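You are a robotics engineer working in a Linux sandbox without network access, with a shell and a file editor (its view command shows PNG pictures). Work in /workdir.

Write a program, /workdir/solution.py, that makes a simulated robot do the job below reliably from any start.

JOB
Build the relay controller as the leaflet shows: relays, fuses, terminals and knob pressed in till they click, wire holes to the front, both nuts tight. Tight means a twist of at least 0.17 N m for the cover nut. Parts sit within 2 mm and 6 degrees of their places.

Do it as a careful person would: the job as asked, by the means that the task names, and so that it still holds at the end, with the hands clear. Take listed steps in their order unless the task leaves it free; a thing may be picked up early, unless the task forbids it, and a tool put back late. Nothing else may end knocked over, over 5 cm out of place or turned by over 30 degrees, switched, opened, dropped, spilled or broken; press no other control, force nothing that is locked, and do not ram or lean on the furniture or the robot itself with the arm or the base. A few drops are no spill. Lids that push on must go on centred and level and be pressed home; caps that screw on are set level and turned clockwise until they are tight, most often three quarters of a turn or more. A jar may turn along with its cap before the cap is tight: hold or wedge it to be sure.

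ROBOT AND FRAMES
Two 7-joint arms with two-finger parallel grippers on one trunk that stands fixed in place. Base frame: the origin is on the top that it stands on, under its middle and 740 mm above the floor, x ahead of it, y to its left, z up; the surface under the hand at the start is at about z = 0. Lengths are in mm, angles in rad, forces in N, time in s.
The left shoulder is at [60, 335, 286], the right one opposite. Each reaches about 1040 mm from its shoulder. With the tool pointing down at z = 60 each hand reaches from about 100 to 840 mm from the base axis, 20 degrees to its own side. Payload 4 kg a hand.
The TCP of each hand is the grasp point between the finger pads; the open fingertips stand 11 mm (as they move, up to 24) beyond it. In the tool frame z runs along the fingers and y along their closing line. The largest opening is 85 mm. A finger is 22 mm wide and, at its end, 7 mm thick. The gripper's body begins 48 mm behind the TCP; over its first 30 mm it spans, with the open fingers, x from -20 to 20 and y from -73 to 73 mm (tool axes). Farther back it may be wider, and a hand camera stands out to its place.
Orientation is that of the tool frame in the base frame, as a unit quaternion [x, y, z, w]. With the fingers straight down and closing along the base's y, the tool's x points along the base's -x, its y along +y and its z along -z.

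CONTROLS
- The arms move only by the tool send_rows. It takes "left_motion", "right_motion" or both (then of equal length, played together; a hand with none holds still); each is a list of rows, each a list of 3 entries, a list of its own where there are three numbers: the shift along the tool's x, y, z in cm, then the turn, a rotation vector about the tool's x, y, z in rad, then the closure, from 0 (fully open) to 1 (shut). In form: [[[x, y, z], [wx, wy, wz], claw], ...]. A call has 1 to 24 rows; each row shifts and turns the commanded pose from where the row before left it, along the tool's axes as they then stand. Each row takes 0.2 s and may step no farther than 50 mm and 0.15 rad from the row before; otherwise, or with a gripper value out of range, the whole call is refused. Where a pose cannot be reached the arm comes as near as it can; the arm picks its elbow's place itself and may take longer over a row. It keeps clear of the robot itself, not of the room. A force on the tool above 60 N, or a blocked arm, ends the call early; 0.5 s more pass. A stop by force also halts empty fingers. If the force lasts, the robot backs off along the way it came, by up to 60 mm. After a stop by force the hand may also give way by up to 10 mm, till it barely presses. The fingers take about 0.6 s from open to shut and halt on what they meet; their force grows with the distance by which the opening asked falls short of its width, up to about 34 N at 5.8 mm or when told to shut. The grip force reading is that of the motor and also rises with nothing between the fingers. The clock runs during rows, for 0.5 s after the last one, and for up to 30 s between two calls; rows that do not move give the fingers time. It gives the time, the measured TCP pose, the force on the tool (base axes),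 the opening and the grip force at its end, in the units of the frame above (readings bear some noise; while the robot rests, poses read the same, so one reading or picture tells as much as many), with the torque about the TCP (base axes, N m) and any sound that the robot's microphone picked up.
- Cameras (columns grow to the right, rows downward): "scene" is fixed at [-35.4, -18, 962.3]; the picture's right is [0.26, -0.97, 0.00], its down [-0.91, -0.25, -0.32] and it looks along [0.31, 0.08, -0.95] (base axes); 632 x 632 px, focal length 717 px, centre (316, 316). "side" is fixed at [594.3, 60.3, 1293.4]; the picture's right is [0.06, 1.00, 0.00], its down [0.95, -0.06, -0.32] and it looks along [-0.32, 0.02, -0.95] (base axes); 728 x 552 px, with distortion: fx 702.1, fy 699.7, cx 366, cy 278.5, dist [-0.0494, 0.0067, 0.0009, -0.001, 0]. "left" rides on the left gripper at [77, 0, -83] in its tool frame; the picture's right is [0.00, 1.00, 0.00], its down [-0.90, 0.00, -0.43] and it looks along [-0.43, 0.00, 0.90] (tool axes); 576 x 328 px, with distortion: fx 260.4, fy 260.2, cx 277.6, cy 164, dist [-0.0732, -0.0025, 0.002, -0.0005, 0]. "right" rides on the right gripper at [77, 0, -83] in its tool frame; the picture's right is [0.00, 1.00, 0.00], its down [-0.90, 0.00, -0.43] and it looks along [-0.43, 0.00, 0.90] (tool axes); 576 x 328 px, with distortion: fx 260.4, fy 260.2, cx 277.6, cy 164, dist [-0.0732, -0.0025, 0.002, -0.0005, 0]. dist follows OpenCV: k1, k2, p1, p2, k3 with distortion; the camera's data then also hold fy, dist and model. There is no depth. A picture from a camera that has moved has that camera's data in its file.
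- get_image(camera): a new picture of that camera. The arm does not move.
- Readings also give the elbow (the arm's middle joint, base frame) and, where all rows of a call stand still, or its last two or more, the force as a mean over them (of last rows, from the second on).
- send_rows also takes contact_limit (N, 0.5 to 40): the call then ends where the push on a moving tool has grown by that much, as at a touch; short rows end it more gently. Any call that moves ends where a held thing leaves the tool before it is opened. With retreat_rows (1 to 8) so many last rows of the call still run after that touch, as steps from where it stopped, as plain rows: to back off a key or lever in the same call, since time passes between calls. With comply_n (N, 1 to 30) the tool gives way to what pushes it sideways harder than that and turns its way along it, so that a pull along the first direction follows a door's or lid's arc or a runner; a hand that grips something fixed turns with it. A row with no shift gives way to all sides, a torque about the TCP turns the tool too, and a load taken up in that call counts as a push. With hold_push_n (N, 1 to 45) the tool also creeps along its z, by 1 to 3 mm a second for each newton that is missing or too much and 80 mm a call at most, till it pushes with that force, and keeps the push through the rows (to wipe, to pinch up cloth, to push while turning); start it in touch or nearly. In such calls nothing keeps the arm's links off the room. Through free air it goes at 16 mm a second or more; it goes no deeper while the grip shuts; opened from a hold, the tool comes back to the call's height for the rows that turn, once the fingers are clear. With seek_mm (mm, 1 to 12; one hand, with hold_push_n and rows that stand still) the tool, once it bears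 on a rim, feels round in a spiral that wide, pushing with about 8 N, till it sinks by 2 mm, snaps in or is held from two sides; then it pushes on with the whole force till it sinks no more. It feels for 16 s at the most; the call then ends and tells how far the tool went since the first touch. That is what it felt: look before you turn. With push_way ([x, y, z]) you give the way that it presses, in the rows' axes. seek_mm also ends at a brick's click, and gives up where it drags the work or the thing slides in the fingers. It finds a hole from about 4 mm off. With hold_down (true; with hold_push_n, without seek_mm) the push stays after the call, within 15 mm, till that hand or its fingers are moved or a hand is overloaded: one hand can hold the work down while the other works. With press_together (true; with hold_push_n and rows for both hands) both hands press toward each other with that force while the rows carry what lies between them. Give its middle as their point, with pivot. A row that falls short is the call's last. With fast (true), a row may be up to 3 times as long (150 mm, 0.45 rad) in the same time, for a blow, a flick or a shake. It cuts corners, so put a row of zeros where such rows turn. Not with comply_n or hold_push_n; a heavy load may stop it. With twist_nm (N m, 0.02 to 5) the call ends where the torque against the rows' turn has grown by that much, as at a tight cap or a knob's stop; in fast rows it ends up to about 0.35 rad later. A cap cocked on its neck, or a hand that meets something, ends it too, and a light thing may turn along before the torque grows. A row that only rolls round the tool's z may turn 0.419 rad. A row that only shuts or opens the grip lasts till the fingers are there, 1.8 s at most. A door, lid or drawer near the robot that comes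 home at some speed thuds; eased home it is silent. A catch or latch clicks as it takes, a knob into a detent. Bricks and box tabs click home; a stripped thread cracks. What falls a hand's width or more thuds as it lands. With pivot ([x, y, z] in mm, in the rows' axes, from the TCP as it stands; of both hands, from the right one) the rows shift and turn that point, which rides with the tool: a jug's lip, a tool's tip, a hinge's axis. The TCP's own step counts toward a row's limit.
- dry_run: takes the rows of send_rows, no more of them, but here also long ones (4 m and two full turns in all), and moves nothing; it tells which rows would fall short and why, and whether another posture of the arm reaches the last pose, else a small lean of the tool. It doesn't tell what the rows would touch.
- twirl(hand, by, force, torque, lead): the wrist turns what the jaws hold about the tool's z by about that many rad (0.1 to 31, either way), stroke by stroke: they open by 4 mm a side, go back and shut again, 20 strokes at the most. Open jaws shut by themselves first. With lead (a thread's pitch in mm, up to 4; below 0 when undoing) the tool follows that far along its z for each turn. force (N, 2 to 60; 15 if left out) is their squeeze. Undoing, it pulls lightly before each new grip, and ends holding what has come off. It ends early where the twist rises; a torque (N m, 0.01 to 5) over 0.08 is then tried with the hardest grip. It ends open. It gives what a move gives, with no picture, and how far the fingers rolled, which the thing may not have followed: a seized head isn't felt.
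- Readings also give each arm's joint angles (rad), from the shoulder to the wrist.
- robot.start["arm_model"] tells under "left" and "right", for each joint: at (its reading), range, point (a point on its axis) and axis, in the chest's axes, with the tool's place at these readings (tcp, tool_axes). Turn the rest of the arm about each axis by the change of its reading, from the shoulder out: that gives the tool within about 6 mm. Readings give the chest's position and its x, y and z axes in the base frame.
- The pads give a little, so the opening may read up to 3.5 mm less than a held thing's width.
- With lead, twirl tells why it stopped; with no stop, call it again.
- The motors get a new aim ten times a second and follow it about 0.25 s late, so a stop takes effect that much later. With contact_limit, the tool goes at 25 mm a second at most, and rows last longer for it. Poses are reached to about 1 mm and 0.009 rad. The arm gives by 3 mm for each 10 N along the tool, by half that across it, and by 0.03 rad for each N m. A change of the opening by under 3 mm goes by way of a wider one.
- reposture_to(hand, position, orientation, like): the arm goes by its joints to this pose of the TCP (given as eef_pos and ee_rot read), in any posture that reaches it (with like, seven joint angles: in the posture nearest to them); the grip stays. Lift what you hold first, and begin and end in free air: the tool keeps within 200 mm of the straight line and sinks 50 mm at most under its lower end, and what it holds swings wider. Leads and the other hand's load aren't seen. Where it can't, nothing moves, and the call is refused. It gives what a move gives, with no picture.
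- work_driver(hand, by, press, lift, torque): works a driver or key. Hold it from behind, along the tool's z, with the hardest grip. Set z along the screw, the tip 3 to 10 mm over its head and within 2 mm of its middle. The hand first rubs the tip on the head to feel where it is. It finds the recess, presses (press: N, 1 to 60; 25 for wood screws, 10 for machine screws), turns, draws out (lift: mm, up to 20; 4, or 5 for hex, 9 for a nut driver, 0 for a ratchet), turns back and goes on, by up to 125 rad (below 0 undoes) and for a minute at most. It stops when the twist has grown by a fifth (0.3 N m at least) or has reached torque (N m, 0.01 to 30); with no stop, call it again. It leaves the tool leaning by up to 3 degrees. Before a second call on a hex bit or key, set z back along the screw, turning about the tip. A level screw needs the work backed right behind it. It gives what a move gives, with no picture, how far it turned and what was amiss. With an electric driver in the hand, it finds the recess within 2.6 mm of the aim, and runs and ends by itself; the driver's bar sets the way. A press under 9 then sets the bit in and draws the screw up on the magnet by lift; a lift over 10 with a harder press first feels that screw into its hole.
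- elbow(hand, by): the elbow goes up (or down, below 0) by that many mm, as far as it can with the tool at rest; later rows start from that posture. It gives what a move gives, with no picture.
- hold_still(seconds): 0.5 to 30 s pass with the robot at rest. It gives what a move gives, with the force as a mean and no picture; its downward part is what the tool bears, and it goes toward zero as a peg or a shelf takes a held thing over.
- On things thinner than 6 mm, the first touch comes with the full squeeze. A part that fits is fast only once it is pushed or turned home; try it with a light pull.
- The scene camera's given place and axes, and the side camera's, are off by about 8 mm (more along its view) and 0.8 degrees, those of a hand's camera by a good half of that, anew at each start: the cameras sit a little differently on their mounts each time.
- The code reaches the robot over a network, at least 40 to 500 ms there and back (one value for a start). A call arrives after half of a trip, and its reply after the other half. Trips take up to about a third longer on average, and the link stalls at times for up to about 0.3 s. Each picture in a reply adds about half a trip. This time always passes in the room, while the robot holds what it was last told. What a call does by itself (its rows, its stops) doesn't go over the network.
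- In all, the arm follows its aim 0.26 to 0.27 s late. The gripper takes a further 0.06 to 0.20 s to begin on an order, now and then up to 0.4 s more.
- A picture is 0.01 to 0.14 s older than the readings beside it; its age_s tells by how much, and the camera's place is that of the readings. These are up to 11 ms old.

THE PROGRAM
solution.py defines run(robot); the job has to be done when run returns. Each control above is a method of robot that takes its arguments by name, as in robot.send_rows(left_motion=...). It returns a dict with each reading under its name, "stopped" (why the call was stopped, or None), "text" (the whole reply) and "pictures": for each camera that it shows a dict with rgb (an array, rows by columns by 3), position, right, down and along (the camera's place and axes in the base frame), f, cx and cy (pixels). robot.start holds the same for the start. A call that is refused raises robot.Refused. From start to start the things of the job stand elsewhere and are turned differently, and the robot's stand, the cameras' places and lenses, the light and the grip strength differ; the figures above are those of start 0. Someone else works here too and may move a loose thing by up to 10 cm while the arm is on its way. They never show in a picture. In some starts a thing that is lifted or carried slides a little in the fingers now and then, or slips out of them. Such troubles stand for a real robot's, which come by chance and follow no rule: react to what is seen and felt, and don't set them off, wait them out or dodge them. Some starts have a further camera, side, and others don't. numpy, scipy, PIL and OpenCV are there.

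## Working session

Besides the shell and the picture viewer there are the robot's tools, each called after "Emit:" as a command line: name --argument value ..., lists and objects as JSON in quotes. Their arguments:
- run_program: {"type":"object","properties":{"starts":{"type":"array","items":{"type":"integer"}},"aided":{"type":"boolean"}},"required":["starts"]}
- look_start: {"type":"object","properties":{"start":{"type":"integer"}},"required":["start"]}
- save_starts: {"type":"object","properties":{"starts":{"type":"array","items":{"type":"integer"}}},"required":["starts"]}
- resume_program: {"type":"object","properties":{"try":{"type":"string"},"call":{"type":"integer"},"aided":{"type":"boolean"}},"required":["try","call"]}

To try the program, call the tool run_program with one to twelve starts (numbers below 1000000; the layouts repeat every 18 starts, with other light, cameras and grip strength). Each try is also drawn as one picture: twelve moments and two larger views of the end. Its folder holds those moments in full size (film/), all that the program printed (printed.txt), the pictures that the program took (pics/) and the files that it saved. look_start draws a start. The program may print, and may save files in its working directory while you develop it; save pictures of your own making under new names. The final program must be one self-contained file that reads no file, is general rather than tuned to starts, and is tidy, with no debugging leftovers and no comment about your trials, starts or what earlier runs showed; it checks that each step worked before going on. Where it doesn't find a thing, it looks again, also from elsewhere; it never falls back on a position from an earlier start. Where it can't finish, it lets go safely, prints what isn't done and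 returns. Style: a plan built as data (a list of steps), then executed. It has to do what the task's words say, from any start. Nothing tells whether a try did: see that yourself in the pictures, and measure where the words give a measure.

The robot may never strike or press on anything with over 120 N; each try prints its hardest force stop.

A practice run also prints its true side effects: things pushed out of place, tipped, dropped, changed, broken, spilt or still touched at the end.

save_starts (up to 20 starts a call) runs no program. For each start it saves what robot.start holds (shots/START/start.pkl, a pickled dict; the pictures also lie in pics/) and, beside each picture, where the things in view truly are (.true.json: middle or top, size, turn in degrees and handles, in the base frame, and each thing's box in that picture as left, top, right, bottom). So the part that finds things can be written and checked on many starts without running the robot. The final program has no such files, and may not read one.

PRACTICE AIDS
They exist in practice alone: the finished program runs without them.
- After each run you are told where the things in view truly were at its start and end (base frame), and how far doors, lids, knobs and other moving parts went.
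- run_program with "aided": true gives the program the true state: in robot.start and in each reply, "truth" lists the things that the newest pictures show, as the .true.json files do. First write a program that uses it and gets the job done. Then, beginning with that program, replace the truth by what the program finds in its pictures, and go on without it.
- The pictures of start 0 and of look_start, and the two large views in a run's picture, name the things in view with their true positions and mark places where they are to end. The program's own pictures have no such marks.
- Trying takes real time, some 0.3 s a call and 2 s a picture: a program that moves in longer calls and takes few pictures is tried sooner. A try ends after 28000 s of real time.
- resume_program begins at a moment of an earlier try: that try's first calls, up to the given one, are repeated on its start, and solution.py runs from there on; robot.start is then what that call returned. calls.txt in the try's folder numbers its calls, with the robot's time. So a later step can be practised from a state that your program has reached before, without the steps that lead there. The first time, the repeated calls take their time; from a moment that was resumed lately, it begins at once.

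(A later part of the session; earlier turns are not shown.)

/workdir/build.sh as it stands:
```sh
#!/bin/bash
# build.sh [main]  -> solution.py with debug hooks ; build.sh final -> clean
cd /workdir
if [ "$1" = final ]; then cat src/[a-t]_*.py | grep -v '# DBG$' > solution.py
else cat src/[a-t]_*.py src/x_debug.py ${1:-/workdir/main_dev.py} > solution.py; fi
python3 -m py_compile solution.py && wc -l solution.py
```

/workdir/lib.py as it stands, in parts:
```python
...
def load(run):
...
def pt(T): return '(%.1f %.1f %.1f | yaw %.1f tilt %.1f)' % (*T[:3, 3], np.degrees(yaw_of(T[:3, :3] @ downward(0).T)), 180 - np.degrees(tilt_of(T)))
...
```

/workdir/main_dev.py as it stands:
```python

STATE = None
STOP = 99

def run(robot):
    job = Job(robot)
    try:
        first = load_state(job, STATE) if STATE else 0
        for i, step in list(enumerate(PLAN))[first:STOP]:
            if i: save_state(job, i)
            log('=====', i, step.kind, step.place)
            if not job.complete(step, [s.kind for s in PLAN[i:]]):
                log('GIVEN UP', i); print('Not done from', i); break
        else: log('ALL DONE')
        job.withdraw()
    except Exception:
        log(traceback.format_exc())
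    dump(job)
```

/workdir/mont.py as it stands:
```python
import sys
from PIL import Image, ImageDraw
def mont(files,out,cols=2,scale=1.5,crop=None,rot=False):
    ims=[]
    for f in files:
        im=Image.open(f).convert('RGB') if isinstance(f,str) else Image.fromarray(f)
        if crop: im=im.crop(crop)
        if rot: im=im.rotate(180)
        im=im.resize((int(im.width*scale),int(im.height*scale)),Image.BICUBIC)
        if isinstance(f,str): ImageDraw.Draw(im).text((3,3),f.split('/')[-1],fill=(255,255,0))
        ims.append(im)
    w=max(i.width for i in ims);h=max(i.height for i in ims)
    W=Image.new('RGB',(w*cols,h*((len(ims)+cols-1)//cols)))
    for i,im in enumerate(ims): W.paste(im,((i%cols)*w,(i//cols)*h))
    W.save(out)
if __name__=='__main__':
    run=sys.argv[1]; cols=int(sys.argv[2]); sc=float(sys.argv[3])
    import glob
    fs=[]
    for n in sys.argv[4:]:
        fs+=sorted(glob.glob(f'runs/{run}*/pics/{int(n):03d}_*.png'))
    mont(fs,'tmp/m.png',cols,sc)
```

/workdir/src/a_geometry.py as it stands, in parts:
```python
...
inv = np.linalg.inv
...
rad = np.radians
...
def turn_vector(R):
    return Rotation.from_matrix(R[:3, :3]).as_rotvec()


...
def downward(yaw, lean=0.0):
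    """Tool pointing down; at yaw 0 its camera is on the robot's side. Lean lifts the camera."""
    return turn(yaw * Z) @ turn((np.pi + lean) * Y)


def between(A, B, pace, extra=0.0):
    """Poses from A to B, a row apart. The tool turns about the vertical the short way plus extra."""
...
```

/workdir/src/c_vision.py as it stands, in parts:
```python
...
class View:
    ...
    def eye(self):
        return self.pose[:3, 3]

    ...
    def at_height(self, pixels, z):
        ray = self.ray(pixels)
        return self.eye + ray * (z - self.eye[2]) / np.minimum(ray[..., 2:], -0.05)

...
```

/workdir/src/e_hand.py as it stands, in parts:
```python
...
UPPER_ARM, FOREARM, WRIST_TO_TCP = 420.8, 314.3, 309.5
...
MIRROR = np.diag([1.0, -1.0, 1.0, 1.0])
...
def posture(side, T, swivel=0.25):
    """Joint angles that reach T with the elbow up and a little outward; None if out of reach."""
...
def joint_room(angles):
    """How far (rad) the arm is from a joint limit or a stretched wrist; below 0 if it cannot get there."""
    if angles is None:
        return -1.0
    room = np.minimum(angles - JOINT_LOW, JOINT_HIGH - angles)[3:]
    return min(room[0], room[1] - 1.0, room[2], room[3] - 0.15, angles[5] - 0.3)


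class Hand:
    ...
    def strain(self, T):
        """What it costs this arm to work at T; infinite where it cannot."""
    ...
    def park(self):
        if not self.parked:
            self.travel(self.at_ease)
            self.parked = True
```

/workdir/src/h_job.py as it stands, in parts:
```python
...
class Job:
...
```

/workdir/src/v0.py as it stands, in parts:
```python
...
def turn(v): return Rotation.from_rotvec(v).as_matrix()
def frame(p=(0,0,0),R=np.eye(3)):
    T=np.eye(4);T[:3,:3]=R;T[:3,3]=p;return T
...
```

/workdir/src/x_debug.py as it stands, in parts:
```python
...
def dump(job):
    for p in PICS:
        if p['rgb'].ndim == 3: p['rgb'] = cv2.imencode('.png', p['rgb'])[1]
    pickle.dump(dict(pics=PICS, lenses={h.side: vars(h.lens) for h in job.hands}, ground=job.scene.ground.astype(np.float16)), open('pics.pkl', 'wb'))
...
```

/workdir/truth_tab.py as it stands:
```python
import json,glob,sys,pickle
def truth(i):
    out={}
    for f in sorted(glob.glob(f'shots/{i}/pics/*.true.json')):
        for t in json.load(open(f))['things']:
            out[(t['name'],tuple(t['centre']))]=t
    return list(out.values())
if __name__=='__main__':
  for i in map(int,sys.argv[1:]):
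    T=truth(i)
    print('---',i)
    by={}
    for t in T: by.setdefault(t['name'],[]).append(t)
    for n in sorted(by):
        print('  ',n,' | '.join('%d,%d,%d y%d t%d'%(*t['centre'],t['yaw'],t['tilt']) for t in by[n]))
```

View /workdir/tmp/a.png

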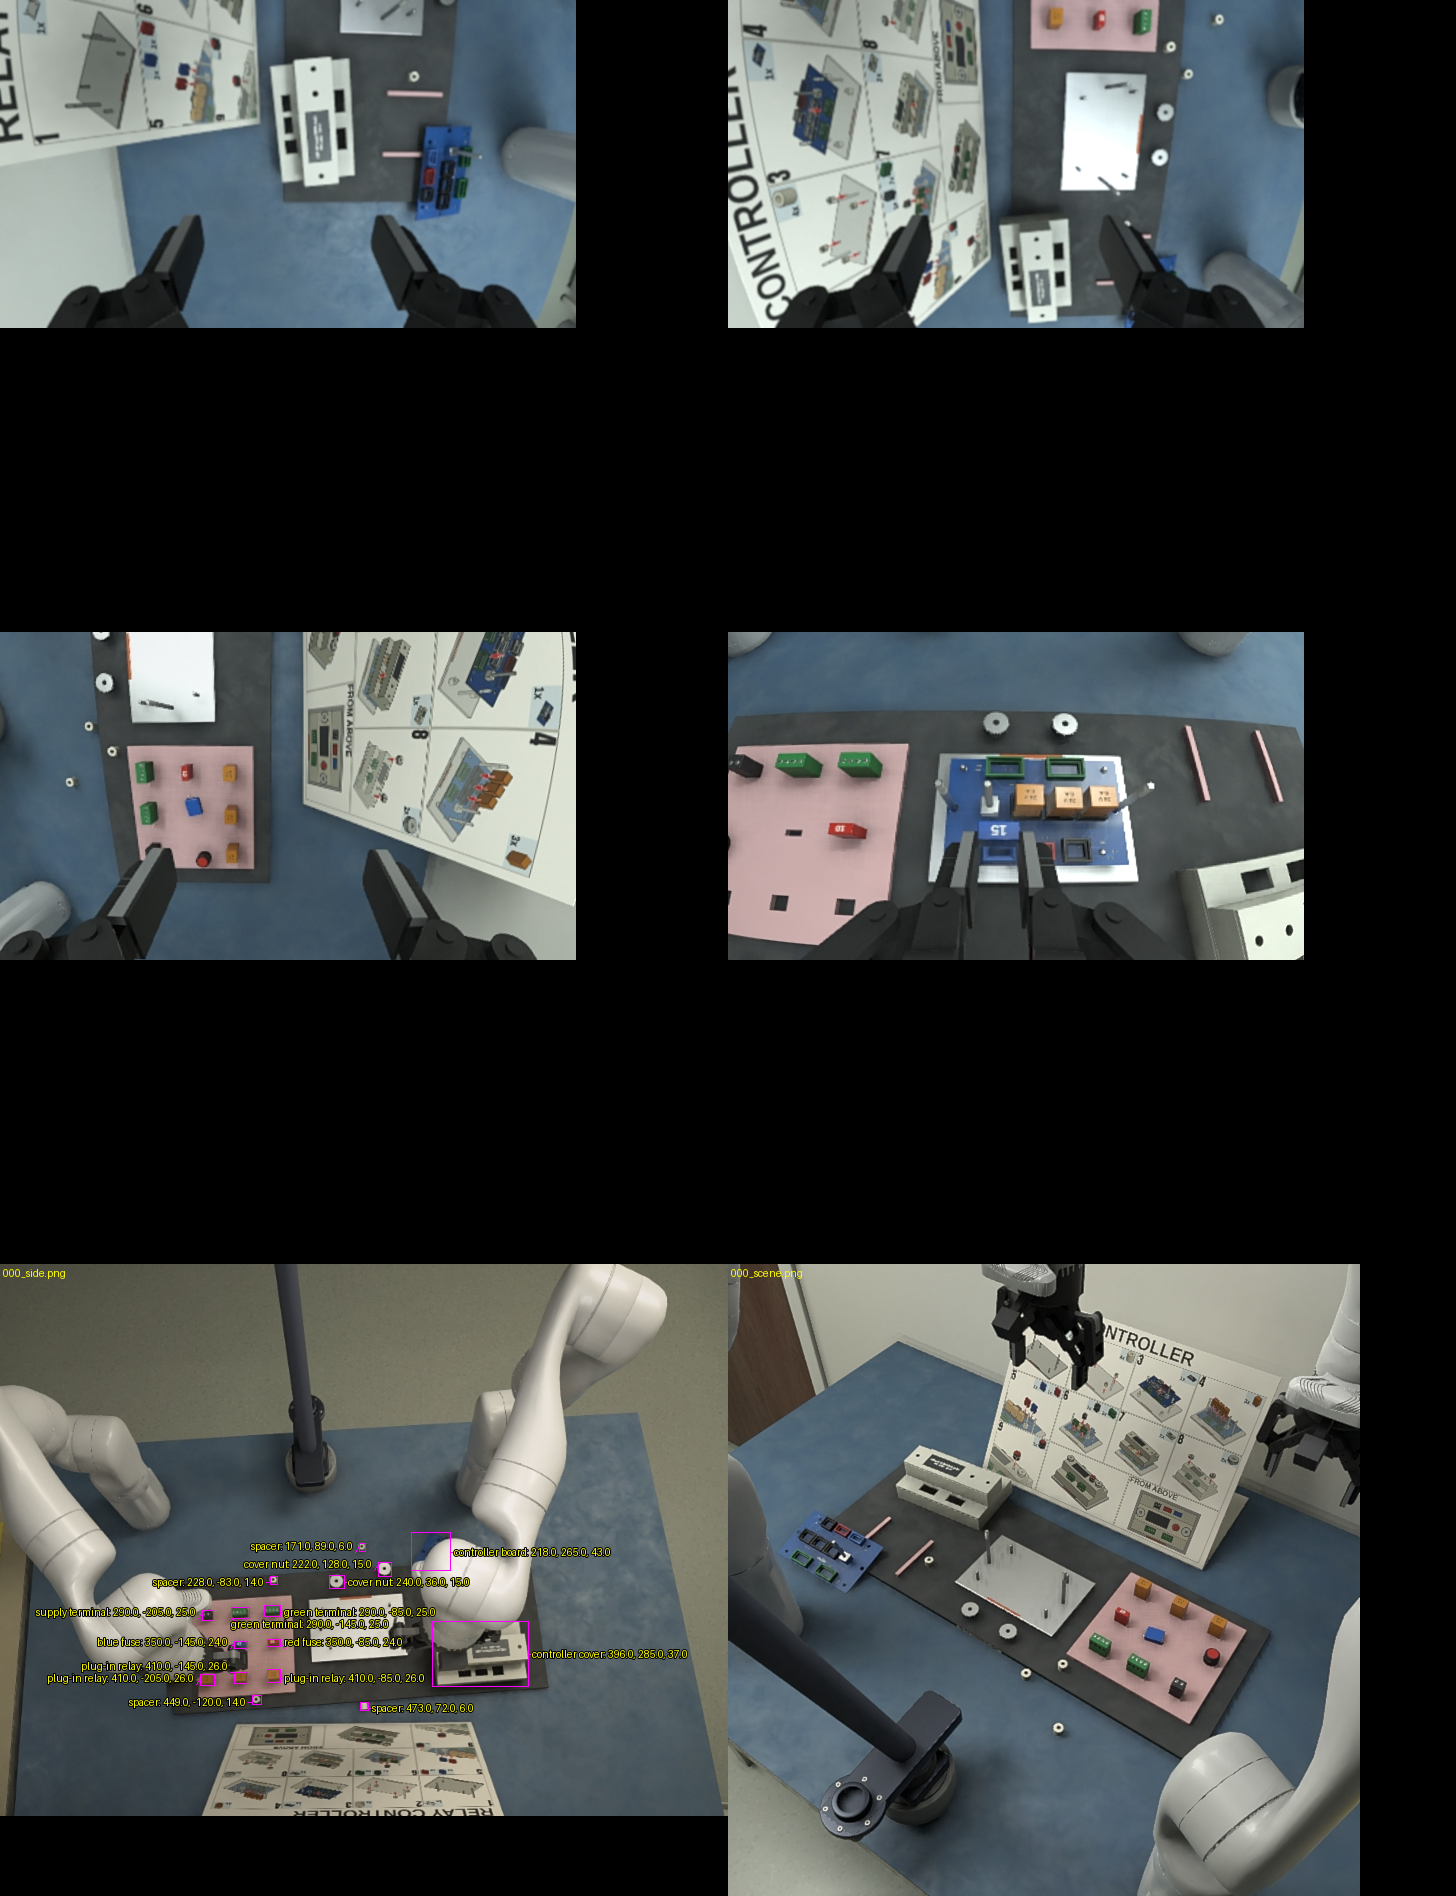

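```bash
cd /workdir && python3 - <<'E'
from lib import *
import json
V=load('016_start59');v=V[5]
foot=v.at_height(np.array([304.,171]),0);foot2=v.at_height(np.array([304.,20]),0);print(foot,foot2)
for px in ((575,273),(440,222)):
    r=v.ray(np.array(px,float));print(v.eye+r*(foot[1]-v.eye[1])/r[1])
c=json.load(open('runs/016_start59/pics/000_scene.json'));print(c)
E=np.array(c['position']);R=np.array([c['right'],c['down'],c['along']])
def ray(u,w): return np.array([(u-c['cx'])/c['f'],(w-c['cy'])/c['f'],1])@R
r=ray(501,305);F=E-r*E[2]/r[2];print(F)
r=ray(553,113);print(E+r*(F[1]-E[1])/r[1])
r=ray(255,208);print(E-r*E[2]/r[2])
r=ray(170,77);print('table corner',E-r*E[2]/r[2])
r=ray(600,275);print('table edge',E-r*E[2]/r[2])
for s in (54,55,57,58,59,65,66,67,69,70,71):
    g=load('016_start%d'%s).ground;x=np.arange(850)-100;y=np.arange(1280)-620
    m=g[700]>50;row=g[:,int(np.flatnonzero(m).mean())] if m.any() else g[:,0]
    print(s,y[m][[0,-1]] if m.any() else None,x[(row>3)&(x>470)][:1])
E
```

```text
[ 516.44 -135.69    0.  ] [509.56  78.12   0.  ]
[ 679.04 -135.69  257.41]
[ 624.21 -135.69  171.78]
{'position': [-208.8, -334.6, 832.5], 'right': [0.5534, -0.8329, 0.0], 'down': [-0.6486, -0.431, -0.6274], 'along': [0.5226, 0.3472, -0.7787], 'f': 696.4, 'cx': 316.0, 'cy': 316.0, 'age_s': 0.04}
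[ 527.4  -190.85    0.  ]
[ 474.33 -190.85  380.26]
[493.35 260.39   0.  ]
table corner [720.92 655.06   0.  ]
table edge [ 673.88 -297.67    0.  ]
54 [-177  268] [500]
55 [-184  258] [488]
57 [-151  295] [503]
58 [-103  351] [504]
59 [-144  304] [506]
65 [-153  293] [503]
66 [-228  213] [497]
67 [-57 396] [471]
69 [-352   99] [510]
70 [-101  351] [504]
71 [-189  250] [506]
```

```bash
cd /workdir && python3 - <<'E'
from lib import *
import json
for s in (55,59,58):
    c=json.load(open(f'runs/016_start{s}/pics/000_scene.json'));print(c)
mont([f'runs/016_start{s}/pics/000_scene.png' for s in (59,55)],'tmp/a.png',2,1)
E
```

```text
{'position': [-51.8, -362.8, 903.8], 'right': [0.7777, -0.6287, 0.0], 'down': [-0.5229, -0.6468, -0.5552], 'along': [0.3491, 0.4318, -0.8317], 'f': 783.9, 'cx': 316.0, 'cy': 316.0, 'age_s': 0.068}
{'position': [-208.8, -334.6, 832.5], 'right': [0.5534, -0.8329, 0.0], 'down': [-0.6486, -0.431, -0.6274], 'along': [0.5226, 0.3472, -0.7787], 'f': 696.4, 'cx': 316.0, 'cy': 316.0, 'age_s': 0.04}
{'position': [377.3, -639.7, 653.8], 'right': [0.9998, -0.019, 0.0], 'down': [-0.012, -0.6287, -0.7776], 'along': [0.0148, 0.7774, -0.6288], 'f': 849.1, 'cx': 316.0, 'cy': 316.0, 'age_s': 0.036}
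```

View /workdir/tmp/a.png

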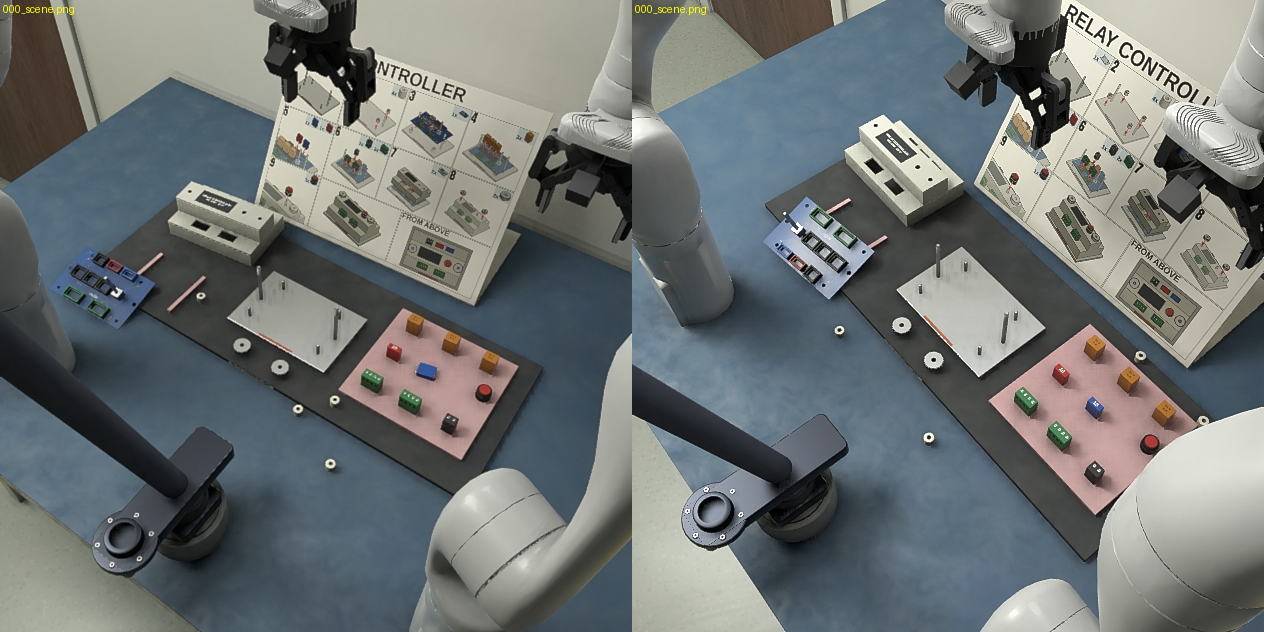

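```bash
cd /workdir && python3 - <<'E'
from lib import *
import json
c=json.load(open('runs/016_start59/pics/000_scene.json'))
E=np.array(c['position']);R=np.array([c['right'],c['down'],c['along']])
def ray(u,w): return np.array([(u-c['cx'])/c['f'],(w-c['cy'])/c['f'],1])@R
r=ray(475,305);F=E-r*E[2]/r[2];print(F)
r=ray(553,113);print(E+r*(F[1]+4-E[1])/r[1])
r=ray(521,233);print('base back',E-r*E[2]/r[2])
r=ray(632,268);print('table edge',E-r*E[2]/r[2])
r=ray(180,70);print('wall foot',E-r*(E[2]+740)/r[2]); r=ray(632,245);print('wall foot',E-r*(E[2]+740)/r[2])
E
grep -B3 -A3 "leant" runs/016_start59/log.txt | cut -c1-420 | head -12; python3 - <<'E'
import pickle
s=pickle.load(open('/workdir/shots/0/start.pkl','rb'))
print(s.keys()); print(s['arm_model']['left'] if 'arm_model' in s else '')
E
```

```text
[ 505.02 -157.18    0.  ]
[ 653.36 -153.18  261.74]
base back [ 693.34 -153.2     0.  ]
table edge [ 717.61 -335.77    0.  ]
wall foot [1608.06 1534.38 -740.  ]
wall foot [1638.94 -305.55 -740.  ]
load blue fuse [0.49 0.54 0.51 0.29] slide [-4.77 -0.21  1.37] across 3.27 along 3.74 turn [ -0.63 -11.88  -0.32]
controller (330.05 70.87 15.80 | yaw -0.1 tilt 0.0) 0.71
base (330.03 70.89 15.79 | yaw -0.1 tilt 0.0)
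   #268 r t596 n2 (395.0 43.0 137.1 | yaw 0.1 tilt 55.3) F [ 0.  -0.3 -0.1] w19.9  the right forearm leant on something, up to 37 N / hardest press of base, trunk or arm so far: 36 N
   #269 r t598 n6 (399.8 46.7 130.8 | yaw 0.6 tilt 53.9) F [-0.1 -0.9  0.6] w19.9 cl=5 the right forearm leant on something, up to 71 N / hardest press of base, trunk or arm so far: 70 N / stops so far: 1 / stopped in row 4 (right hand): the arm was blocked (forearm on something outside)
   #270 r t599 n1 (396.3 44.3 136.5 | yaw 0.0 tilt 55.2) F [-0.4 -0.8 -0.4] w19.9  the right forearm leant on something, up to 41 N / hardest press of base, trunk or arm so far: 70 N / stops so far: 1
TROUBLE blue fuse the blue fuse has met something on its way down
   #271 r t605 n24 (369.9 -67.7 140.1 | yaw -140.6 tilt 4.7) F [-0.6 -0.2  0.1] w19.9  the right forearm leant on something, up to 41 N / hardest press of base, trunk or arm so far: 70 N / stops so far: 1
   #272 r t610 n22 (349.5 -159.0 83.7 | yaw 102.6 tilt 32.6) F [-0.1  0.2 -0.4] w19.9  hardest press of base, trunk or arm so far: 70 N / stops so far: 1
   #273 r PIC 66
load blue fuse [0.53 0.59 0.46 0.49] slide [ 5.87 -0.08 -2.7 ] across 3.34 along -5.53 turn [-0.36 18.98 -0.05]
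dict_keys(['stopped', 'text', 't', 'left_eef_pos', 'left_ee_rot', 'left_contact_force', 'left_moment', 'left_grip_width', 'left_grip_force', 'left_joint angles', 'left_elbow', 'right_eef_pos', 'right_ee_rot', 'right_contact_force', 'right_moment', 'right_grip_width', 'right_grip_force', 'right_joint angles', 'right_elbow', 'chest position', 'chest axes', 'pictures', 'arm_model'])
{'at': [-0.05061, 0.24609, -0.55641, 1.57935, 0.13212, 1.35385, 2.62044], 'range': [[-3.05433, 3.05433], [-2.19911, 2.19911], [-3.05433, 3.05433], [0.03491, 2.53073], [-3.05433, 3.05433], [-2.04204, 2.04204], [-3.05433, 3.05433]], 'point': [[60.0, 330.0, -128.3], [59.7, 335.4, 0.0], [110.6, 344.3, 204.1], [158.8, 341.3, 408.9], [332.4, 234.5, 364.9], [422.0, 182.8, 342.1], [421.9, 182.7, 174.7]], 'axis': [[0.0, 0.0, -1.0], [-0.0505, 0.9987, 0.0], [0.2434, 0.0123, 0.9699], [0.4687, 0.8739, -0.1287], [0.8471, -0.486, -0.2151], [0.4976, 0.8674, 0.0], [0.0, -0.0001, -1.0]], 'slides': [False, False, False, False, False, False, False], 'tcp': [421.9, 182.7, 32.6], 'tool_axes': [[-1.0, -0.0003, 0.0], [-0.0003, 1.0, -0.0001], [0.0, -0.0001, -1.0]]}
```

```bash
cd /workdir && cat > tmp/main_reach.py <<'E'

def run(robot):
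    job = Job(robot)
    for h in job.hands: h.park()
    rng = np.random.default_rng(int(abs(robot.start['left_eef_pos'][0]) * 10))
    out = []
    for i in range(500):
        h = job.hands[i % 2]
        while True:
            tilt = rad(rng.choice([0, 0, 15, 30, 45, 58])); a = rng.uniform(0, 2 * np.pi)
            T = frame((rng.uniform(110, 480), h.outward * rng.uniform(-420, 480), rng.uniform(20, 170)), turn(tilt * np.array([np.cos(a), np.sin(a), 0])) @ downward(rng.uniform(-np.pi, np.pi)))
            q = posture(h.side, T)
            if q is not None and joint_room(q) > -0.3: break
        h.aim = h.pose
        route = h.route(T)
        line = route or between(h.aim, T, 40)
        k = int(np.ceil(len(line) / 22)); line = line[::-1][::k][::-1]
        rows, A = [], h.aim
        for P in line:
            s = inv(A) @ P; A = P
            rows.append([(s[:3, 3] / 10).tolist(), turn_vector(s).tolist(), 0.0])
        try: r = robot.dry_run(**{h.side + '_motion': rows}); text = r['text']
        except robot.Refused as e: text = 'REFUSED ' + str(e)
        if i < 3: print(r.keys(), text)
        out.append((h.side, T, h.strain(T), route is not None, len(rows), text))
    pickle.dump(out, open('reach.pkl', 'wb'))
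E
./build.sh tmp/main_reach.py
```

```text
1755 solution.py
```

Emit:
run_program --starts '[0,5]'

```text
start 0: the program ran to its end; ended at 281 s after 502 calls; force stops 0; side effects: none; picture: runs/017_start0/film.png
truly, at the start (base frame, mm): spacer middle [473.0, 72.0, 6.0], turned -90.0 degrees; spacer middle [228.0, -83.0, 14.0], turned 159.0 degrees; spacer middle [449.0, -120.0, 14.0], turned 155.0 degrees; spacer middle [171.0, 89.0, 6.0], turned -34.0 degrees; controller board middle [218.0, 265.0, 43.0], turned 60.0 degrees; controller cover middle [396.0, 285.0, 37.0], turned -90.0 degrees; plug-in relay middle [410.0, -85.0, 26.0], turned -90.0 degrees; plug-in relay middle [410.0, -145.0, 26.0], turned -90.0 degrees; plug-in relay middle [410.0, -205.0, 26.0], turned -90.0 degrees; green terminal middle [290.0, -85.0, 25.0], turned -90.0 degrees; green terminal middle [290.0, -145.0, 25.0], turned -90.0 degrees; supply terminal middle [290.0, -205.0, 25.0], turned -90.0 degrees; red fuse middle [350.0, -85.0, 24.0], turned -90.0 degrees; blue fuse middle [350.0, -145.0, 24.0], turned -90.0 degrees; cover nut middle [222.0, 128.0, 15.0], turned -169.0 degrees; cover nut middle [240.0, 36.0, 15.0], turned -90.0 degrees
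truly, at the end (base frame, mm): spacer middle [473.0, 72.0, 6.0], turned -90.0 degrees; spacer middle [228.0, -83.0, 14.0], turned 159.0 degrees; spacer middle [449.0, -120.0, 14.0], turned 155.0 degrees; spacer middle [171.0, 89.0, 6.0], turned -34.0 degrees; controller board middle [218.0, 265.0, 43.0], turned 60.0 degrees; controller cover middle [396.0, 285.0, 37.0], turned -90.0 degrees; plug-in relay middle [410.0, -85.0, 26.0], turned -90.0 degrees; plug-in relay middle [410.0, -145.0, 26.0], turned -90.0 degrees; plug-in relay middle [410.0, -205.0, 26.0], turned -90.0 degrees; green terminal middle [290.0, -85.0, 25.0], turned -90.0 degrees; green terminal middle [290.0, -145.0, 25.0], turned -90.0 degrees; supply terminal middle [290.0, -205.0, 25.0], turned -90.0 degrees; red fuse middle [350.0, -85.0, 24.0], turned -90.0 degrees; blue fuse middle [350.0, -145.0, 24.0], turned -90.0 degrees; cover nut middle [222.0, 128.0, 15.0], turned -169.0 degrees; cover nut middle [240.0, 36.0, 15.0], turned -90.0 degrees
dict_keys(['stopped', 'text', 'every row is in reach', 'pictures']) every row is in reach
dict_keys(['stopped', 'text', 'every row is in reach', 'pictures']) every row is in reach
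dict_keys(['stopped', 'text', 'left hand would fall short', 'pictures']) left hand would fall short: row 21 (row 21: the arm would meet the other arm; short by 36.0 mm and 0.052 rad; no clear posture reaches the last pose from here; it does with the tool turned by [-0.401, -0.244, -0.227] rad about the base axes)

start 5: the program ran to its end; ended at 167 s after 502 calls; force stops 0; side effects: none; picture: runs/017_start5/film.png
truly, at the start (base frame, mm): spacer middle [204.0, -21.0, 6.0], turned -22.0 degrees; spacer middle [280.0, 216.0, 14.0], turned -109.0 degrees; spacer middle [240.0, -57.0, 14.0], turned 84.0 degrees; spacer middle [160.0, -103.0, 6.0], turned -73.0 degrees; controller board middle [204.0, 361.0, 39.0], turned -89.0 degrees; controller cover middle [424.0, 282.0, 37.0], turned -84.0 degrees; plug-in relay middle [410.0, -85.0, 26.0], turned -90.0 degrees; plug-in relay middle [410.0, -145.0, 26.0], turned -90.0 degrees; plug-in relay middle [410.0, -205.0, 26.0], turned -90.0 degrees; green terminal middle [290.0, -85.0, 25.0], turned -90.0 degrees; green terminal middle [290.0, -145.0, 25.0], turned -90.0 degrees; supply terminal middle [290.0, -205.0, 25.0], turned -90.0 degrees; red fuse middle [350.0, -85.0, 24.0], turned -90.0 degrees; blue fuse middle [353.0, -135.0, 19.0], turned 13.0 degrees; cover nut middle [240.0, 104.0, 15.0], turned -90.0 degrees; cover nut middle [240.0, 36.0, 15.0], turned -90.0 degrees
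truly, at the end (base frame, mm): spacer middle [204.0, -21.0, 6.0], turned -22.0 degrees; spacer middle [280.0, 216.0, 14.0], turned -109.0 degrees; spacer middle [240.0, -57.0, 14.0], turned 84.0 degrees; spacer middle [160.0, -103.0, 6.0], turned -73.0 degrees; controller board middle [204.0, 361.0, 39.0], turned -89.0 degrees; controller cover middle [424.0, 282.0, 37.0], turned -84.0 degrees; plug-in relay middle [410.0, -85.0, 26.0], turned -90.0 degrees; plug-in relay middle [410.0, -145.0, 26.0], turned -90.0 degrees; plug-in relay middle [410.0, -205.0, 26.0], turned -90.0 degrees; green terminal middle [290.0, -85.0, 25.0], turned -90.0 degrees; green terminal middle [290.0, -145.0, 25.0], turned -90.0 degrees; supply terminal middle [290.0, -205.0, 25.0], turned -90.0 degrees; red fuse middle [350.0, -85.0, 24.0], turned -90.0 degrees; blue fuse middle [353.0, -135.0, 19.0], turned 13.0 degrees; cover nut middle [240.0, 104.0, 15.0], turned -90.0 degrees; cover nut middle [240.0, 36.0, 15.0], turned -90.0 degrees
dict_keys(['stopped', 'text', 'every row is in reach', 'pictures']) every row is in reach
dict_keys(['stopped', 'text', 'every row is in reach', 'pictures']) every row is in reach
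dict_keys(['stopped', 'text', 'every row is in reach', 'pictures']) every row is in reach
```

```bash
cd /workdir && cat > tmp/q.py <<'E'
import sys; sys.path.insert(0,'/workdir')
from lib import *
import re,collections
D=[e for s in (0,5) for e in pickle.load(open(f'runs/017_start{s}/reach.pkl','rb'))]
C=collections.Counter();rows=[]
for side,T,st,rt,n,text in D:
    ok='every row' in text
    why='ok' if ok else re.sub(r'[\d.]+ mm.*','',re.search(r'\(row \d+: (.*?);',text).group(1) if '(row' in text else text[:60])[:45]
    alt='' if ok else 'noposture' if 'no clear posture' in text or 'no posture' in text else 'alt'
    C[(st<np.inf,rt,why,alt)]+=1
    M=MIRROR@T@MIRROR if side=='right' else T
    W=M[:3,3]-WRIST_TO_TCP*M[:3,2];q=posture(side,T)
    if st<np.inf and not ok: rows.append((why,alt,rt,'st%.1f'%st,pt(M),'W',W.round(),'q',q.round(1),re.search(r'row (\d+)',text).group(1),n))
for k in sorted(C): print(k,C[k])
for r in sorted(rows,key=lambda r:r[:2])[:90]: print(*r)
print({t for *_,t in D if 'no clear' not in t and 'every' not in t}.pop())
E
python3 tmp/q.py | cut -c1-230
```

```text
(False, False, 'joint 4 at its end (1 is at the shoulder)', 'alt') 10
(False, False, 'joint 4 at its end (1 is at the shoulder)', 'noposture') 57
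(False, False, 'joint 4, 6 at its end (1 is at the shoulder)', 'noposture') 2
(False, False, 'joint 4, 7 at its end (1 is at the shoulder)', 'alt') 1
(False, False, 'joint 4, 7 at its end (1 is at the shoulder)', 'noposture') 5
(False, False, 'joint 6 at its end (1 is at the shoulder)', 'noposture') 2
(False, False, 'ok', '') 106
(False, False, 'the arm would meet the other arm', 'alt') 2
(False, False, 'the arm would meet the other arm', 'noposture') 18
(False, False, "the arm would meet the robot's body", 'alt') 1
(False, False, "the arm would meet the robot's body", 'noposture') 23
(False, True, 'joint 4 at its end (1 is at the shoulder)', 'alt') 1
(False, True, 'joint 4 at its end (1 is at the shoulder)', 'noposture') 10
(False, True, 'joint 6 at its end (1 is at the shoulder)', 'alt') 1
(False, True, 'joint 6 at its end (1 is at the shoulder)', 'noposture') 1
(False, True, 'ok', '') 77
(np.True_, False, 'joint 4 at its end (1 is at the shoulder)', 'alt') 1
(np.True_, False, 'joint 4 at its end (1 is at the shoulder)', 'noposture') 7
(np.True_, False, 'joint 6, 7 at its end (1 is at the shoulder)', 'alt') 1
(np.True_, False, 'ok', '') 18
(np.True_, False, 'the arm would meet the other arm', 'noposture') 1
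(np.True_, False, "the arm would meet the robot's body", 'alt') 2
(np.True_, False, "the arm would meet the robot's body", 'noposture') 8
(np.True_, True, 'ok', '') 645
joint 4 at its end (1 is at the shoulder) alt False st1.3 (199.2 -188.6 104.4 | yaw 162.0 tilt 45.0) W [ 11. -76. 323.] q [ 1.4  0.7 -0.4  2.   1.6  0.9 -2.7] 13 21
joint 4 at its end (1 is at the shoulder) noposture False st1.7 (171.3 -202.9 42.2 | yaw 87.1 tilt 58.0) W [-31. -35. 206.] q [ 1.6  1.  -0.3  2.1  2.   1.2 -2. ] 9 22
joint 4 at its end (1 is at the shoulder) noposture False st0.0 (127.4 21.9 53.8 | yaw 102.5 tilt 45.0) W [-58. -94. 273.] q [ 1.6  0.9 -0.3  1.9  0.7  1.2 -1.1] 7 17
joint 4 at its end (1 is at the shoulder) noposture False st0.9 (185.3 14.4 64.3 | yaw 35.6 tilt 58.0) W [-63.  98. 228.] q [ 1.8  1.  -0.3  2.4  1.6  1.2 -1.2] 7 17
joint 4 at its end (1 is at the shoulder) noposture False st0.6 (120.9 -146.8 115.0 | yaw 100.1 tilt 58.0) W [-95.   2. 279.] q [ 1.8  0.8 -0.3  2.1  1.6  1.2 -2.1] 9 20
joint 4 at its end (1 is at the shoulder) noposture False st0.6 (112.1 90.7 69.6 | yaw -105.4 tilt 45.0) W [-29. -77. 288.] q [ 1.5  0.8 -0.3  2.   0.6  1.2  2.7] 7 13
joint 4 at its end (1 is at the shoulder) noposture False st1.0 (184.4 -239.1 76.7 | yaw 59.3 tilt 58.0) W [ -64. -154.  241.] q [ 1.6  1.  -0.3  1.7  1.5  1.3 -0.8] 6 12
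joint 4 at its end (1 is at the shoulder) noposture False st1.3 (132.5 -287.3 31.9 | yaw 71.9 tilt 58.0) W [-130. -293.  196.] q [ 1.8  1.3 -0.3  0.9  1.2  1.6 -0.5] 5 12
joint 6, 7 at its end (1 is at the shoulder) alt False st0.9 (455.3 363.8 50.9 | yaw -46.5 tilt 58.0) W [699. 460. 215.] q [-0.3  1.3 -0.3  0.9  0.   1.9 -2.2] 11 12
the arm would meet the other arm noposture False st2.5 (173.9 -248.0 83.8 | yaw -1.5 tilt 0.0) W [ 174. -248.  393.] q [ 1.2  0.9 -0.3  1.3  0.3  1.   1.6] 12 12
the arm would meet the robot's body alt False st0.7 (125.7 432.6 116.1 | yaw -45.5 tilt 30.0) W [127. 587. 384.] q [-1.8  0.4 -0.6  2.4  0.1  0.9 -1.2] 20 20
the arm would meet the robot's body alt False st0.1 (147.3 309.0 156.7 | yaw 130.6 tilt 58.0) W [324. 115. 321.] q [ 0.4  0.7 -0.4  2.2  0.2  1.3 -0.2] 12 12
the arm would meet the robot's body noposture False st1.5 (146.3 -239.3 90.8 | yaw 58.4 tilt 15.0) W [ 224. -257.  390.] q [ 1.2  0.9 -0.3  1.2  0.   1.2  0.8] 12 12
the arm would meet the robot's body noposture False st2.1 (146.0 -381.3 128.3 | yaw 106.7 tilt 30.0) W [ 214. -242.  396.] q [ 1.2  0.9 -0.3  1.2 -0.2  0.6  0.1] 12 13
the arm would meet the robot's body noposture False st0.9 (127.7 371.3 43.7 | yaw 93.5 tilt 45.0) W [309. 249. 263.] q [ 0.1  0.8 -0.3  2.5  0.6  0.8  0.5] 9 10
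the arm would meet the robot's body noposture False st0.4 (113.2 296.0 45.7 | yaw -3.0 tilt 58.0) W [158.  37. 210.] q [ 1.   1.  -0.3  2.3  0.4  1.   1.5] 18 19
the arm would meet the robot's body noposture False st1.1 (130.9 -239.4 71.3 | yaw -7.1 tilt 30.0) W [  35. -118.  339.] q [ 1.4  0.7 -0.4  1.8  1.4  0.6  0.5] 12 12
the arm would meet the robot's body noposture False st2.2 (190.3 -304.6 39.6 | yaw -16.1 tilt 58.0) W [ -60. -224.  204.] q [ 1.6  1.2 -0.3  1.4  1.5  1.2  0.7] 12 12
the arm would meet the robot's body noposture False st0.9 (204.0 271.0 71.8 | yaw 20.9 tilt 58.0) W [217. 533. 236.] q [-1.1  1.  -0.3  2.5 -0.5  0.7 -2.1] 16 16
the arm would meet the robot's body noposture False st1.3 (118.4 -294.6 96.2 | yaw 163.0 tilt 45.0) W [ 275. -141.  315.] q [ 0.9  0.9 -0.3  1.6 -0.9  0.6 -0.1] 12 12
left hand would fall short: row 7, 8, 9, 10, 11, 12, 13, 14, 15 (row 7: joint 4 at its end (1 is at the shoulder); short by 8.0 mm and 0.035 rad; another posture of the arm reaches the last pose)
```

```bash
cd /workdir && sed -n '/===== 8/,$p' runs/016_start59/log.txt | grep "^carry\|^found\|^load\|TROUBLE\|^seen blue" | cut -c1-220; echo; sed -n '/===== 11/,/===== 12/p' runs/016_start58/log.txt | grep "^carry\|^found\|^load\|TROUBLE\|^seen green" | cut -c1-220; echo;  sed -n '/===== 3/,/===== 4/p' runs/016_start54/log.txt | grep "^carry\|^found\|^load\|TROUBLE\|^seen spa" | cut -c1-220; echo;  sed -n '/===== 3/,/===== 4/p' runs/016_start70/log.txt | grep "^carry\|^found\|^load\|TROUBLE\|^seen spa\|short" | cut -c1-220;  sed -n '/===== 8/,$p' runs/016_start59/log.txt | grep -B4 "no longer" | grep PIC
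```

```text
carry True right 5.41 (22.5 0.0 29.3 | yaw 0.0 tilt 45.0) w20 c2.94 at (356.7 -152.8 41.0 | yaw 102.5 tilt 45.0) to (388.8 40.8 64.5 | yaw -0.0 tilt 45.0)
found blue fuse 0.42 (351.65 -129.71 18.50 | yaw -76.5 tilt 90.0) moved [ 1.47 -5.5   0.  ]
carry True right 5.34 (22.5 0.0 29.3 | yaw 0.0 tilt 45.0) w20 c2.94 at (358.5 -158.2 41.0 | yaw 103.5 tilt 45.0) to (388.8 40.8 64.5 | yaw -0.0 tilt 45.0)
load blue fuse [0.49 0.54 0.51 0.29] slide [-4.77 -0.21  1.37] across 3.27 along 3.74 turn [ -0.63 -11.88  -0.32]
TROUBLE blue fuse the blue fuse has met something on its way down
load blue fuse [0.53 0.59 0.46 0.49] slide [ 5.87 -0.08 -2.7 ] across 3.34 along -5.53 turn [-0.36 18.98 -0.05]
seen blue fuse 0.69 [ 350.41 -131.05   18.5 ] (353.35 -143.20 18.50 | yaw 103.6 tilt 90.0)
carry False right 9.44 (24.0 0.0 14.8 | yaw 0.0 tilt 75.0) w20 c2.72 at (349.9 -128.8 42.5 | yaw -76.4 tilt 15.0) to (326.1 -339.0 28.5 | yaw 120.0 tilt 15.0)
found blue fuse 0.65 (353.90 -142.96 18.50 | yaw 104.2 tilt 90.0) moved [ 0.43  0.21 -0.  ]
carry False right 9.44 (24.0 0.0 14.8 | yaw 0.0 tilt 75.0) w20 c2.72 at (350.3 -128.6 42.5 | yaw -75.8 tilt 15.0) to (326.1 -339.0 28.5 | yaw 120.0 tilt 15.0)
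load blue fuse [0.6  0.54 0.4  0.38] slide [-2.98  0.    4.11] across 0.13 along 5.08 turn [-0.05  3.4  -0.02]
carry True right 5.18 (-19.6 0.0 30.7 | yaw 0.0 tilt 32.0) w20 c2.59 at (334.1 -352.7 24.1 | yaw -60.0 tilt 58.0) to (385.7 40.8 65.9 | yaw 179.8 tilt 32.0)
TROUBLE blue fuse the right arm refuses: it found no way there; nothing moved
seen blue fuse 0.63 [ 324.61 -336.77    4.5 ] (331.09 -347.46 4.50 | yaw 121.2 tilt 90.0)
carry False left 12.17 (-21.8 0.0 16.5 | yaw 0.0 tilt 90.0) w20 c2.15 at (322.5 -333.4 26.3 | yaw 121.2 tilt 0.0) to (305.9 -345.0 26.3 | yaw 15.0 tilt 0.0)
found blue fuse 0.52 (330.85 -348.19 4.50 | yaw 120.0 tilt 90.0) moved [-0.01 -0.59  0.  ]
carry False left 12.16 (-21.8 0.0 16.5 | yaw 0.0 tilt 90.0) w20 c2.15 at (322.6 -333.9 26.3 | yaw 120.0 tilt 0.0) to (305.9 -345.0 26.3 | yaw 15.0 tilt 0.0)
load blue fuse [0.54 0.49 0.44 0.45] slide [-3.78  0.16  5.35] across 0.16 along 6.55 turn [ 0.1  -3.03 -0.06]
carry True right 5.16 (22.5 0.0 29.3 | yaw 0.0 tilt 45.0) w20 c2.94 at (318.2 -341.6 27.0 | yaw -165.0 tilt 45.0) to (388.3 40.4 64.5 | yaw -0.2 tilt 45.0)
TROUBLE blue fuse the blue fuse is no longer where it was
seen blue fuse 0.66 [ 302.51 -346.39    4.5 ] (290.43 -349.60 4.50 | yaw 14.9 tilt 90.0)
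carry True right 5.16 (22.5 0.0 29.3 | yaw 0.0 tilt 45.0) w20 c2.94 at (318.8 -342.1 27.0 | yaw -165.1 tilt 45.0) to (388.2 40.5 64.5 | yaw -0.1 tilt 45.0)
TROUBLE blue fuse the blue fuse is no longer where it was
seen blue fuse 0.66 [ 302.5  -346.31    4.5 ] (290.43 -349.55 4.50 | yaw 15.0 tilt 90.0)
carry True right 5.16 (22.5 0.0 29.3 | yaw 0.0 tilt 45.0) w20 c2.94 at (318.7 -341.9 27.0 | yaw -165.0 tilt 45.0) to (388.4 40.4 64.5 | yaw -0.2 tilt 45.0)
TROUBLE blue fuse the blue fuse is no longer where it was
seen blue fuse 0.66 [ 302.82 -346.3     4.5 ] (290.78 -349.68 4.50 | yaw 15.7 tilt 90.0)
carry True right 5.16 (22.5 0.0 29.3 | yaw 0.0 tilt 45.0) w20 c2.94 at (319.0 -341.8 27.0 | yaw -164.3 tilt 45.0) to (388.4 40.3 64.5 | yaw -0.2 tilt 45.0)
TROUBLE blue fuse the blue fuse is no longer where it was

carry False right None at (231.8 -140.9 15.0 | yaw -90.0 tilt 0.0) to None
found green terminal 0.59 (246.11 -140.77 15.00 | yaw -176.8 tilt 90.0) moved [ 1.37 -0.56 -0.  ]
carry False left 8.66 (-21.9 0.0 5.0 | yaw 180.0 tilt 110.0) w28 c1.57 at (241.1 -141.0 36.9 | yaw 3.2 tilt 20.0) to (321.0 -330.1 28.9 | yaw 120.0 tilt 20.0)
found green terminal 0.63 (245.62 -140.85 15.00 | yaw -176.5 tilt 90.0) moved [-0.49 -0.15  0.  ]
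carry False left 8.65 (-21.9 0.0 5.0 | yaw 180.0 tilt 110.0) w28 c1.57 at (240.6 -141.2 36.9 | yaw 3.5 tilt 20.0) to (321.0 -330.1 28.9 | yaw 120.0 tilt 20.0)
load green terminal [0.48 0.35 0.3  0.32] slide [-0.16  0.18  1.36] across 0.69 along 1.19 turn [-0.12  2.06  0.61]
carry True right 4.17 (-18.3 0.0 29.0 | yaw 0.0 tilt 32.0) w28 c1.75 at (333.0 -350.9 25.3 | yaw -60.0 tilt 58.0) to (277.1 96.0 64.2 | yaw -0.3 tilt 32.0)
found green terminal 0.52 (316.80 -319.76 7.00 | yaw -61.6 tilt 90.0) moved [-2.03  5.8  -0.  ]
carry True right 4.17 (-18.3 0.0 29.0 | yaw 0.0 tilt 32.0) w28 c1.75 at (330.6 -345.3 25.3 | yaw -61.6 tilt 58.0) to (277.1 96.0 64.2 | yaw -0.3 tilt 32.0)
TROUBLE green terminal the right arm refuses: it found no way there; nothing moved
load green terminal [0.54 0.36 0.44 0.41] slide [-2.75  0.15  2.87] across 0.41 along 3.95 turn [ 0.33 -1.76  0.39]
seen green terminal 0.55 [ 324.58 -328.59    7.  ] (318.33 -317.19 7.00 | yaw 118.7 tilt 90.0)
carry False right None at (324.6 -328.6 7.0 | yaw -90.0 tilt 0.0) to None
found green terminal 0.63 (319.23 -317.37 7.00 | yaw -61.3 tilt 90.0) moved [ 0.88 -0.18 -0.  ]
carry True right 4.25 (-21.4 0.0 26.4 | yaw 0.0 tilt 58.0) w28 c1.98 at (331.9 -340.5 28.4 | yaw -61.3 tilt 32.0) to (273.7 96.5 61.6 | yaw -0.1 tilt 58.0)
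found green terminal 0.67 (319.25 -317.20 7.00 | yaw -61.3 tilt 90.0) moved [ 0.04  0.17 -0.  ]
carry True right 4.25 (-21.4 0.0 26.4 | yaw 0.0 tilt 58.0) w28 c1.98 at (331.9 -340.4 28.4 | yaw -61.3 tilt 32.0) to (273.7 96.5 61.6 | yaw -0.1 tilt 58.0)
TROUBLE green terminal the right arm refuses: it found no way there; nothing moved
load green terminal [0.6  0.39 0.54 0.39] slide [-1.22  0.07  1.54] across 0.12 along 1.97 turn [ 0.13 -1.33 -0.2 ]
seen green terminal 0.57 [ 325.74 -329.4     7.  ] (319.32 -318.10 7.00 | yaw 119.6 tilt 90.0)
carry False right None at (325.7 -329.4 7.0 | yaw -90.0 tilt 0.0) to None
found green terminal 0.64 (319.84 -318.72 7.00 | yaw -61.1 tilt 90.0) moved [ 0.39 -0.7   0.  ]
carry True right 4.59 (-19.3 0.0 32.3 | yaw 180.0 tilt 45.0) w28 c1.94 at (335.5 -347.0 26.3 | yaw 118.9 tilt 45.0) to (275.6 96.3 67.5 | yaw 179.7 tilt 45.0)
found green terminal 0.55 (319.57 -319.06 7.00 | yaw -61.0 tilt 90.0) moved [-0.27 -0.34 -0.  ]
carry True right 4.59 (-19.3 0.0 32.3 | yaw 180.0 tilt 45.0) w28 c1.94 at (335.2 -347.3 26.3 | yaw 119.0 tilt 45.0) to (275.6 96.3 67.5 | yaw 179.7 tilt 45.0)
load green terminal [0.55 0.43 0.42 0.38] slide [-3.55  0.18  2.77] across 1.33 along 4.30 turn [ 0.28 -7.41  0.42]

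carry False left 10.50 (27.0 -0.0 6.0 | yaw 90.0 tilt 90.0) w12 c1.75 at (473.1 71.2 33.0 | yaw 89.5 tilt 0.0) to (159.5 103.0 32.1 | yaw 60.0 tilt 15.0)
found spacer 0.54 (467.49 71.89 6.00 | yaw -0.1 tilt 90.0) moved [ 0.34  0.73 -0.  ]
carry True right 8.70 (-21.2 0.0 17.3 | yaw 0.0 tilt 45.0) w12 c2.98 at (462.2 71.9 27.2 | yaw 179.9 tilt 45.0) to (275.2 19.1 33.1 | yaw -30.2 tilt 45.0)
found spacer 0.65 (467.46 72.29 6.00 | yaw -1.1 tilt 90.0) moved [-0.03  0.29  0.  ]
carry False left 10.50 (27.0 -0.0 6.0 | yaw 90.0 tilt 90.0) w12 c1.75 at (473.5 72.2 33.0 | yaw 88.9 tilt 0.0) to (159.5 103.0 32.1 | yaw 60.0 tilt 15.0)
found spacer 0.55 (467.58 72.09 6.00 | yaw -1.1 tilt 90.0) moved [ 0.12 -0.2  -0.  ]
carry False left 10.50 (27.0 -0.0 6.0 | yaw 90.0 tilt 90.0) w12 c1.75 at (473.6 72.0 33.0 | yaw 88.9 tilt 0.0) to (159.5 103.0 32.1 | yaw 60.0 tilt 15.0)
load spacer [0.35 0.32 0.31 0.32] slide [ 0.1   0.01 -0.35] across 0.12 along -0.35 turn [ 0.04 -0.   -0.03]
carry True right 7.40 (-19.8 0.0 20.1 | yaw 0.0 tilt 45.0) w12 c3.09 at (175.2 101.9 25.8 | yaw -30.0 tilt 45.0) to (274.4 13.6 35.9 | yaw -15.2 tilt 45.0)
found spacer 0.61 (168.86 107.04 6.00 | yaw 147.4 tilt 90.0) moved [0.8  1.27 0.  ]
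carry True right 7.40 (-19.8 0.0 20.1 | yaw 0.0 tilt 45.0) w12 c3.09 at (175.7 102.7 25.8 | yaw -32.6 tilt 45.0) to (274.4 13.6 35.9 | yaw -15.2 tilt 45.0)
load spacer [0.34 0.48 0.4  0.49] slide [-6.52  0.01 -4.02] across 7.62 along 0.70 turn [ 0.01 13.17 -0.02]
TROUBLE spacer the spacer cannot be fitted the way it is held
load spacer [0.27 0.37 0.28 0.32] slide [4.85 0.07 9.24] across 9.67 along 3.93 turn [ 0.05  7.99 -0.11]
seen spacer 0.54 [158.86 116.71   6.  ] (158.86 116.71 -0.00 | yaw -0.0 tilt 0.0)
carry True right 2.13 (-0.0 0.0 27.0 | yaw 0.0 tilt 0.0) w12 c1.06 at (158.9 116.7 27.0 | yaw -90.0 tilt 0.0) to (290.1 9.6 42.8 | yaw -31.2 tilt 0.0)
found spacer 0.68 (163.49 112.50 6.00 | yaw 150.4 tilt 90.0) moved [-0.59 -1.26  0.  ]
carry True right 7.42 (-19.8 0.0 20.1 | yaw 0.0 tilt 45.0) w12 c3.09 at (170.6 108.5 25.8 | yaw -29.6 tilt 45.0) to (271.1 15.1 35.9 | yaw -16.2 tilt 45.0)
found spacer 0.61 (163.08 112.68 6.00 | yaw 149.3 tilt 90.0) moved [-0.35  0.29  0.  ]
carry True right 7.42 (-19.8 0.0 20.1 | yaw 0.0 tilt 45.0) w12 c3.09 at (170.1 108.5 25.8 | yaw -30.7 tilt 45.0) to (271.1 15.1 35.9 | yaw -16.2 tilt 45.0)
load spacer [0.44 0.39 0.41 0.43] slide [ 0.71  0.06 -0.8 ] across 0.10 along -1.07 turn [ 0.11 -1.38 -0.1 ]

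TROUBLE spacer no spacer is in sight
seen spacer 0.67 [476.46 -27.65   6.  ] (470.47 -27.54 6.00 | yaw -1.1 tilt 90.0)
carry False right 10.14 (27.0 -0.0 6.0 | yaw 90.0 tilt 90.0) w12 c1.75 at (476.5 -27.7 33.0 | yaw -91.1 tilt 0.0) to (331.0 -282.5 32.1 | yaw -150.0 tilt 15.0)
found spacer 0.65 (470.39 -29.66 6.00 | yaw -1.2 tilt 90.0) moved [-0.08 -2.13  0.  ]
carry False right 10.19 (27.0 -0.0 6.0 | yaw 90.0 tilt 90.0) w12 c1.75 at (476.4 -29.8 33.0 | yaw -91.2 tilt 0.0) to (331.0 -282.5 32.1 | yaw -150.0 tilt 15.0)
load spacer [0.38 0.4  0.4  0.39] slide [ 0.5  -0.01 -1.67] across 0.54 along -1.66 turn [ 0.08 -0.   -0.08]
carry True right 6.97 (-18.6 0.0 22.6 | yaw 0.0 tilt 32.0) w12 c2.87 at (333.3 -300.4 24.6 | yaw -60.0 tilt 58.0) to (275.4 61.8 38.4 | yaw -0.0 tilt 32.0)
found spacer 0.46 (325.48 -290.18 6.00 | yaw 119.2 tilt 90.0) moved [-2.45  1.06  0.  ]
carry True right 6.97 (-18.6 0.0 22.6 | yaw 0.0 tilt 32.0) w12 c2.87 at (330.7 -299.5 24.6 | yaw -60.8 tilt 58.0) to (275.4 61.8 38.4 | yaw -0.0 tilt 32.0)
load spacer [0.49 0.43 0.49 0.5 ] slide [ 0.19 -0.05 -0.18] across 0.07 along -0.26 turn [-0.12 -0.49  0.07]
  short of the seat by [ 1.23 -0.32 11.02] turned [0.   0.2  0.03]
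   #392 r PIC 105
   #394 r PIC 106
   #447 r PIC 131
   #449 r PIC 132
   #502 r PIC 157
   #504 r PIC 158
   #560 r PIC 183
   #562 r PIC 184
```

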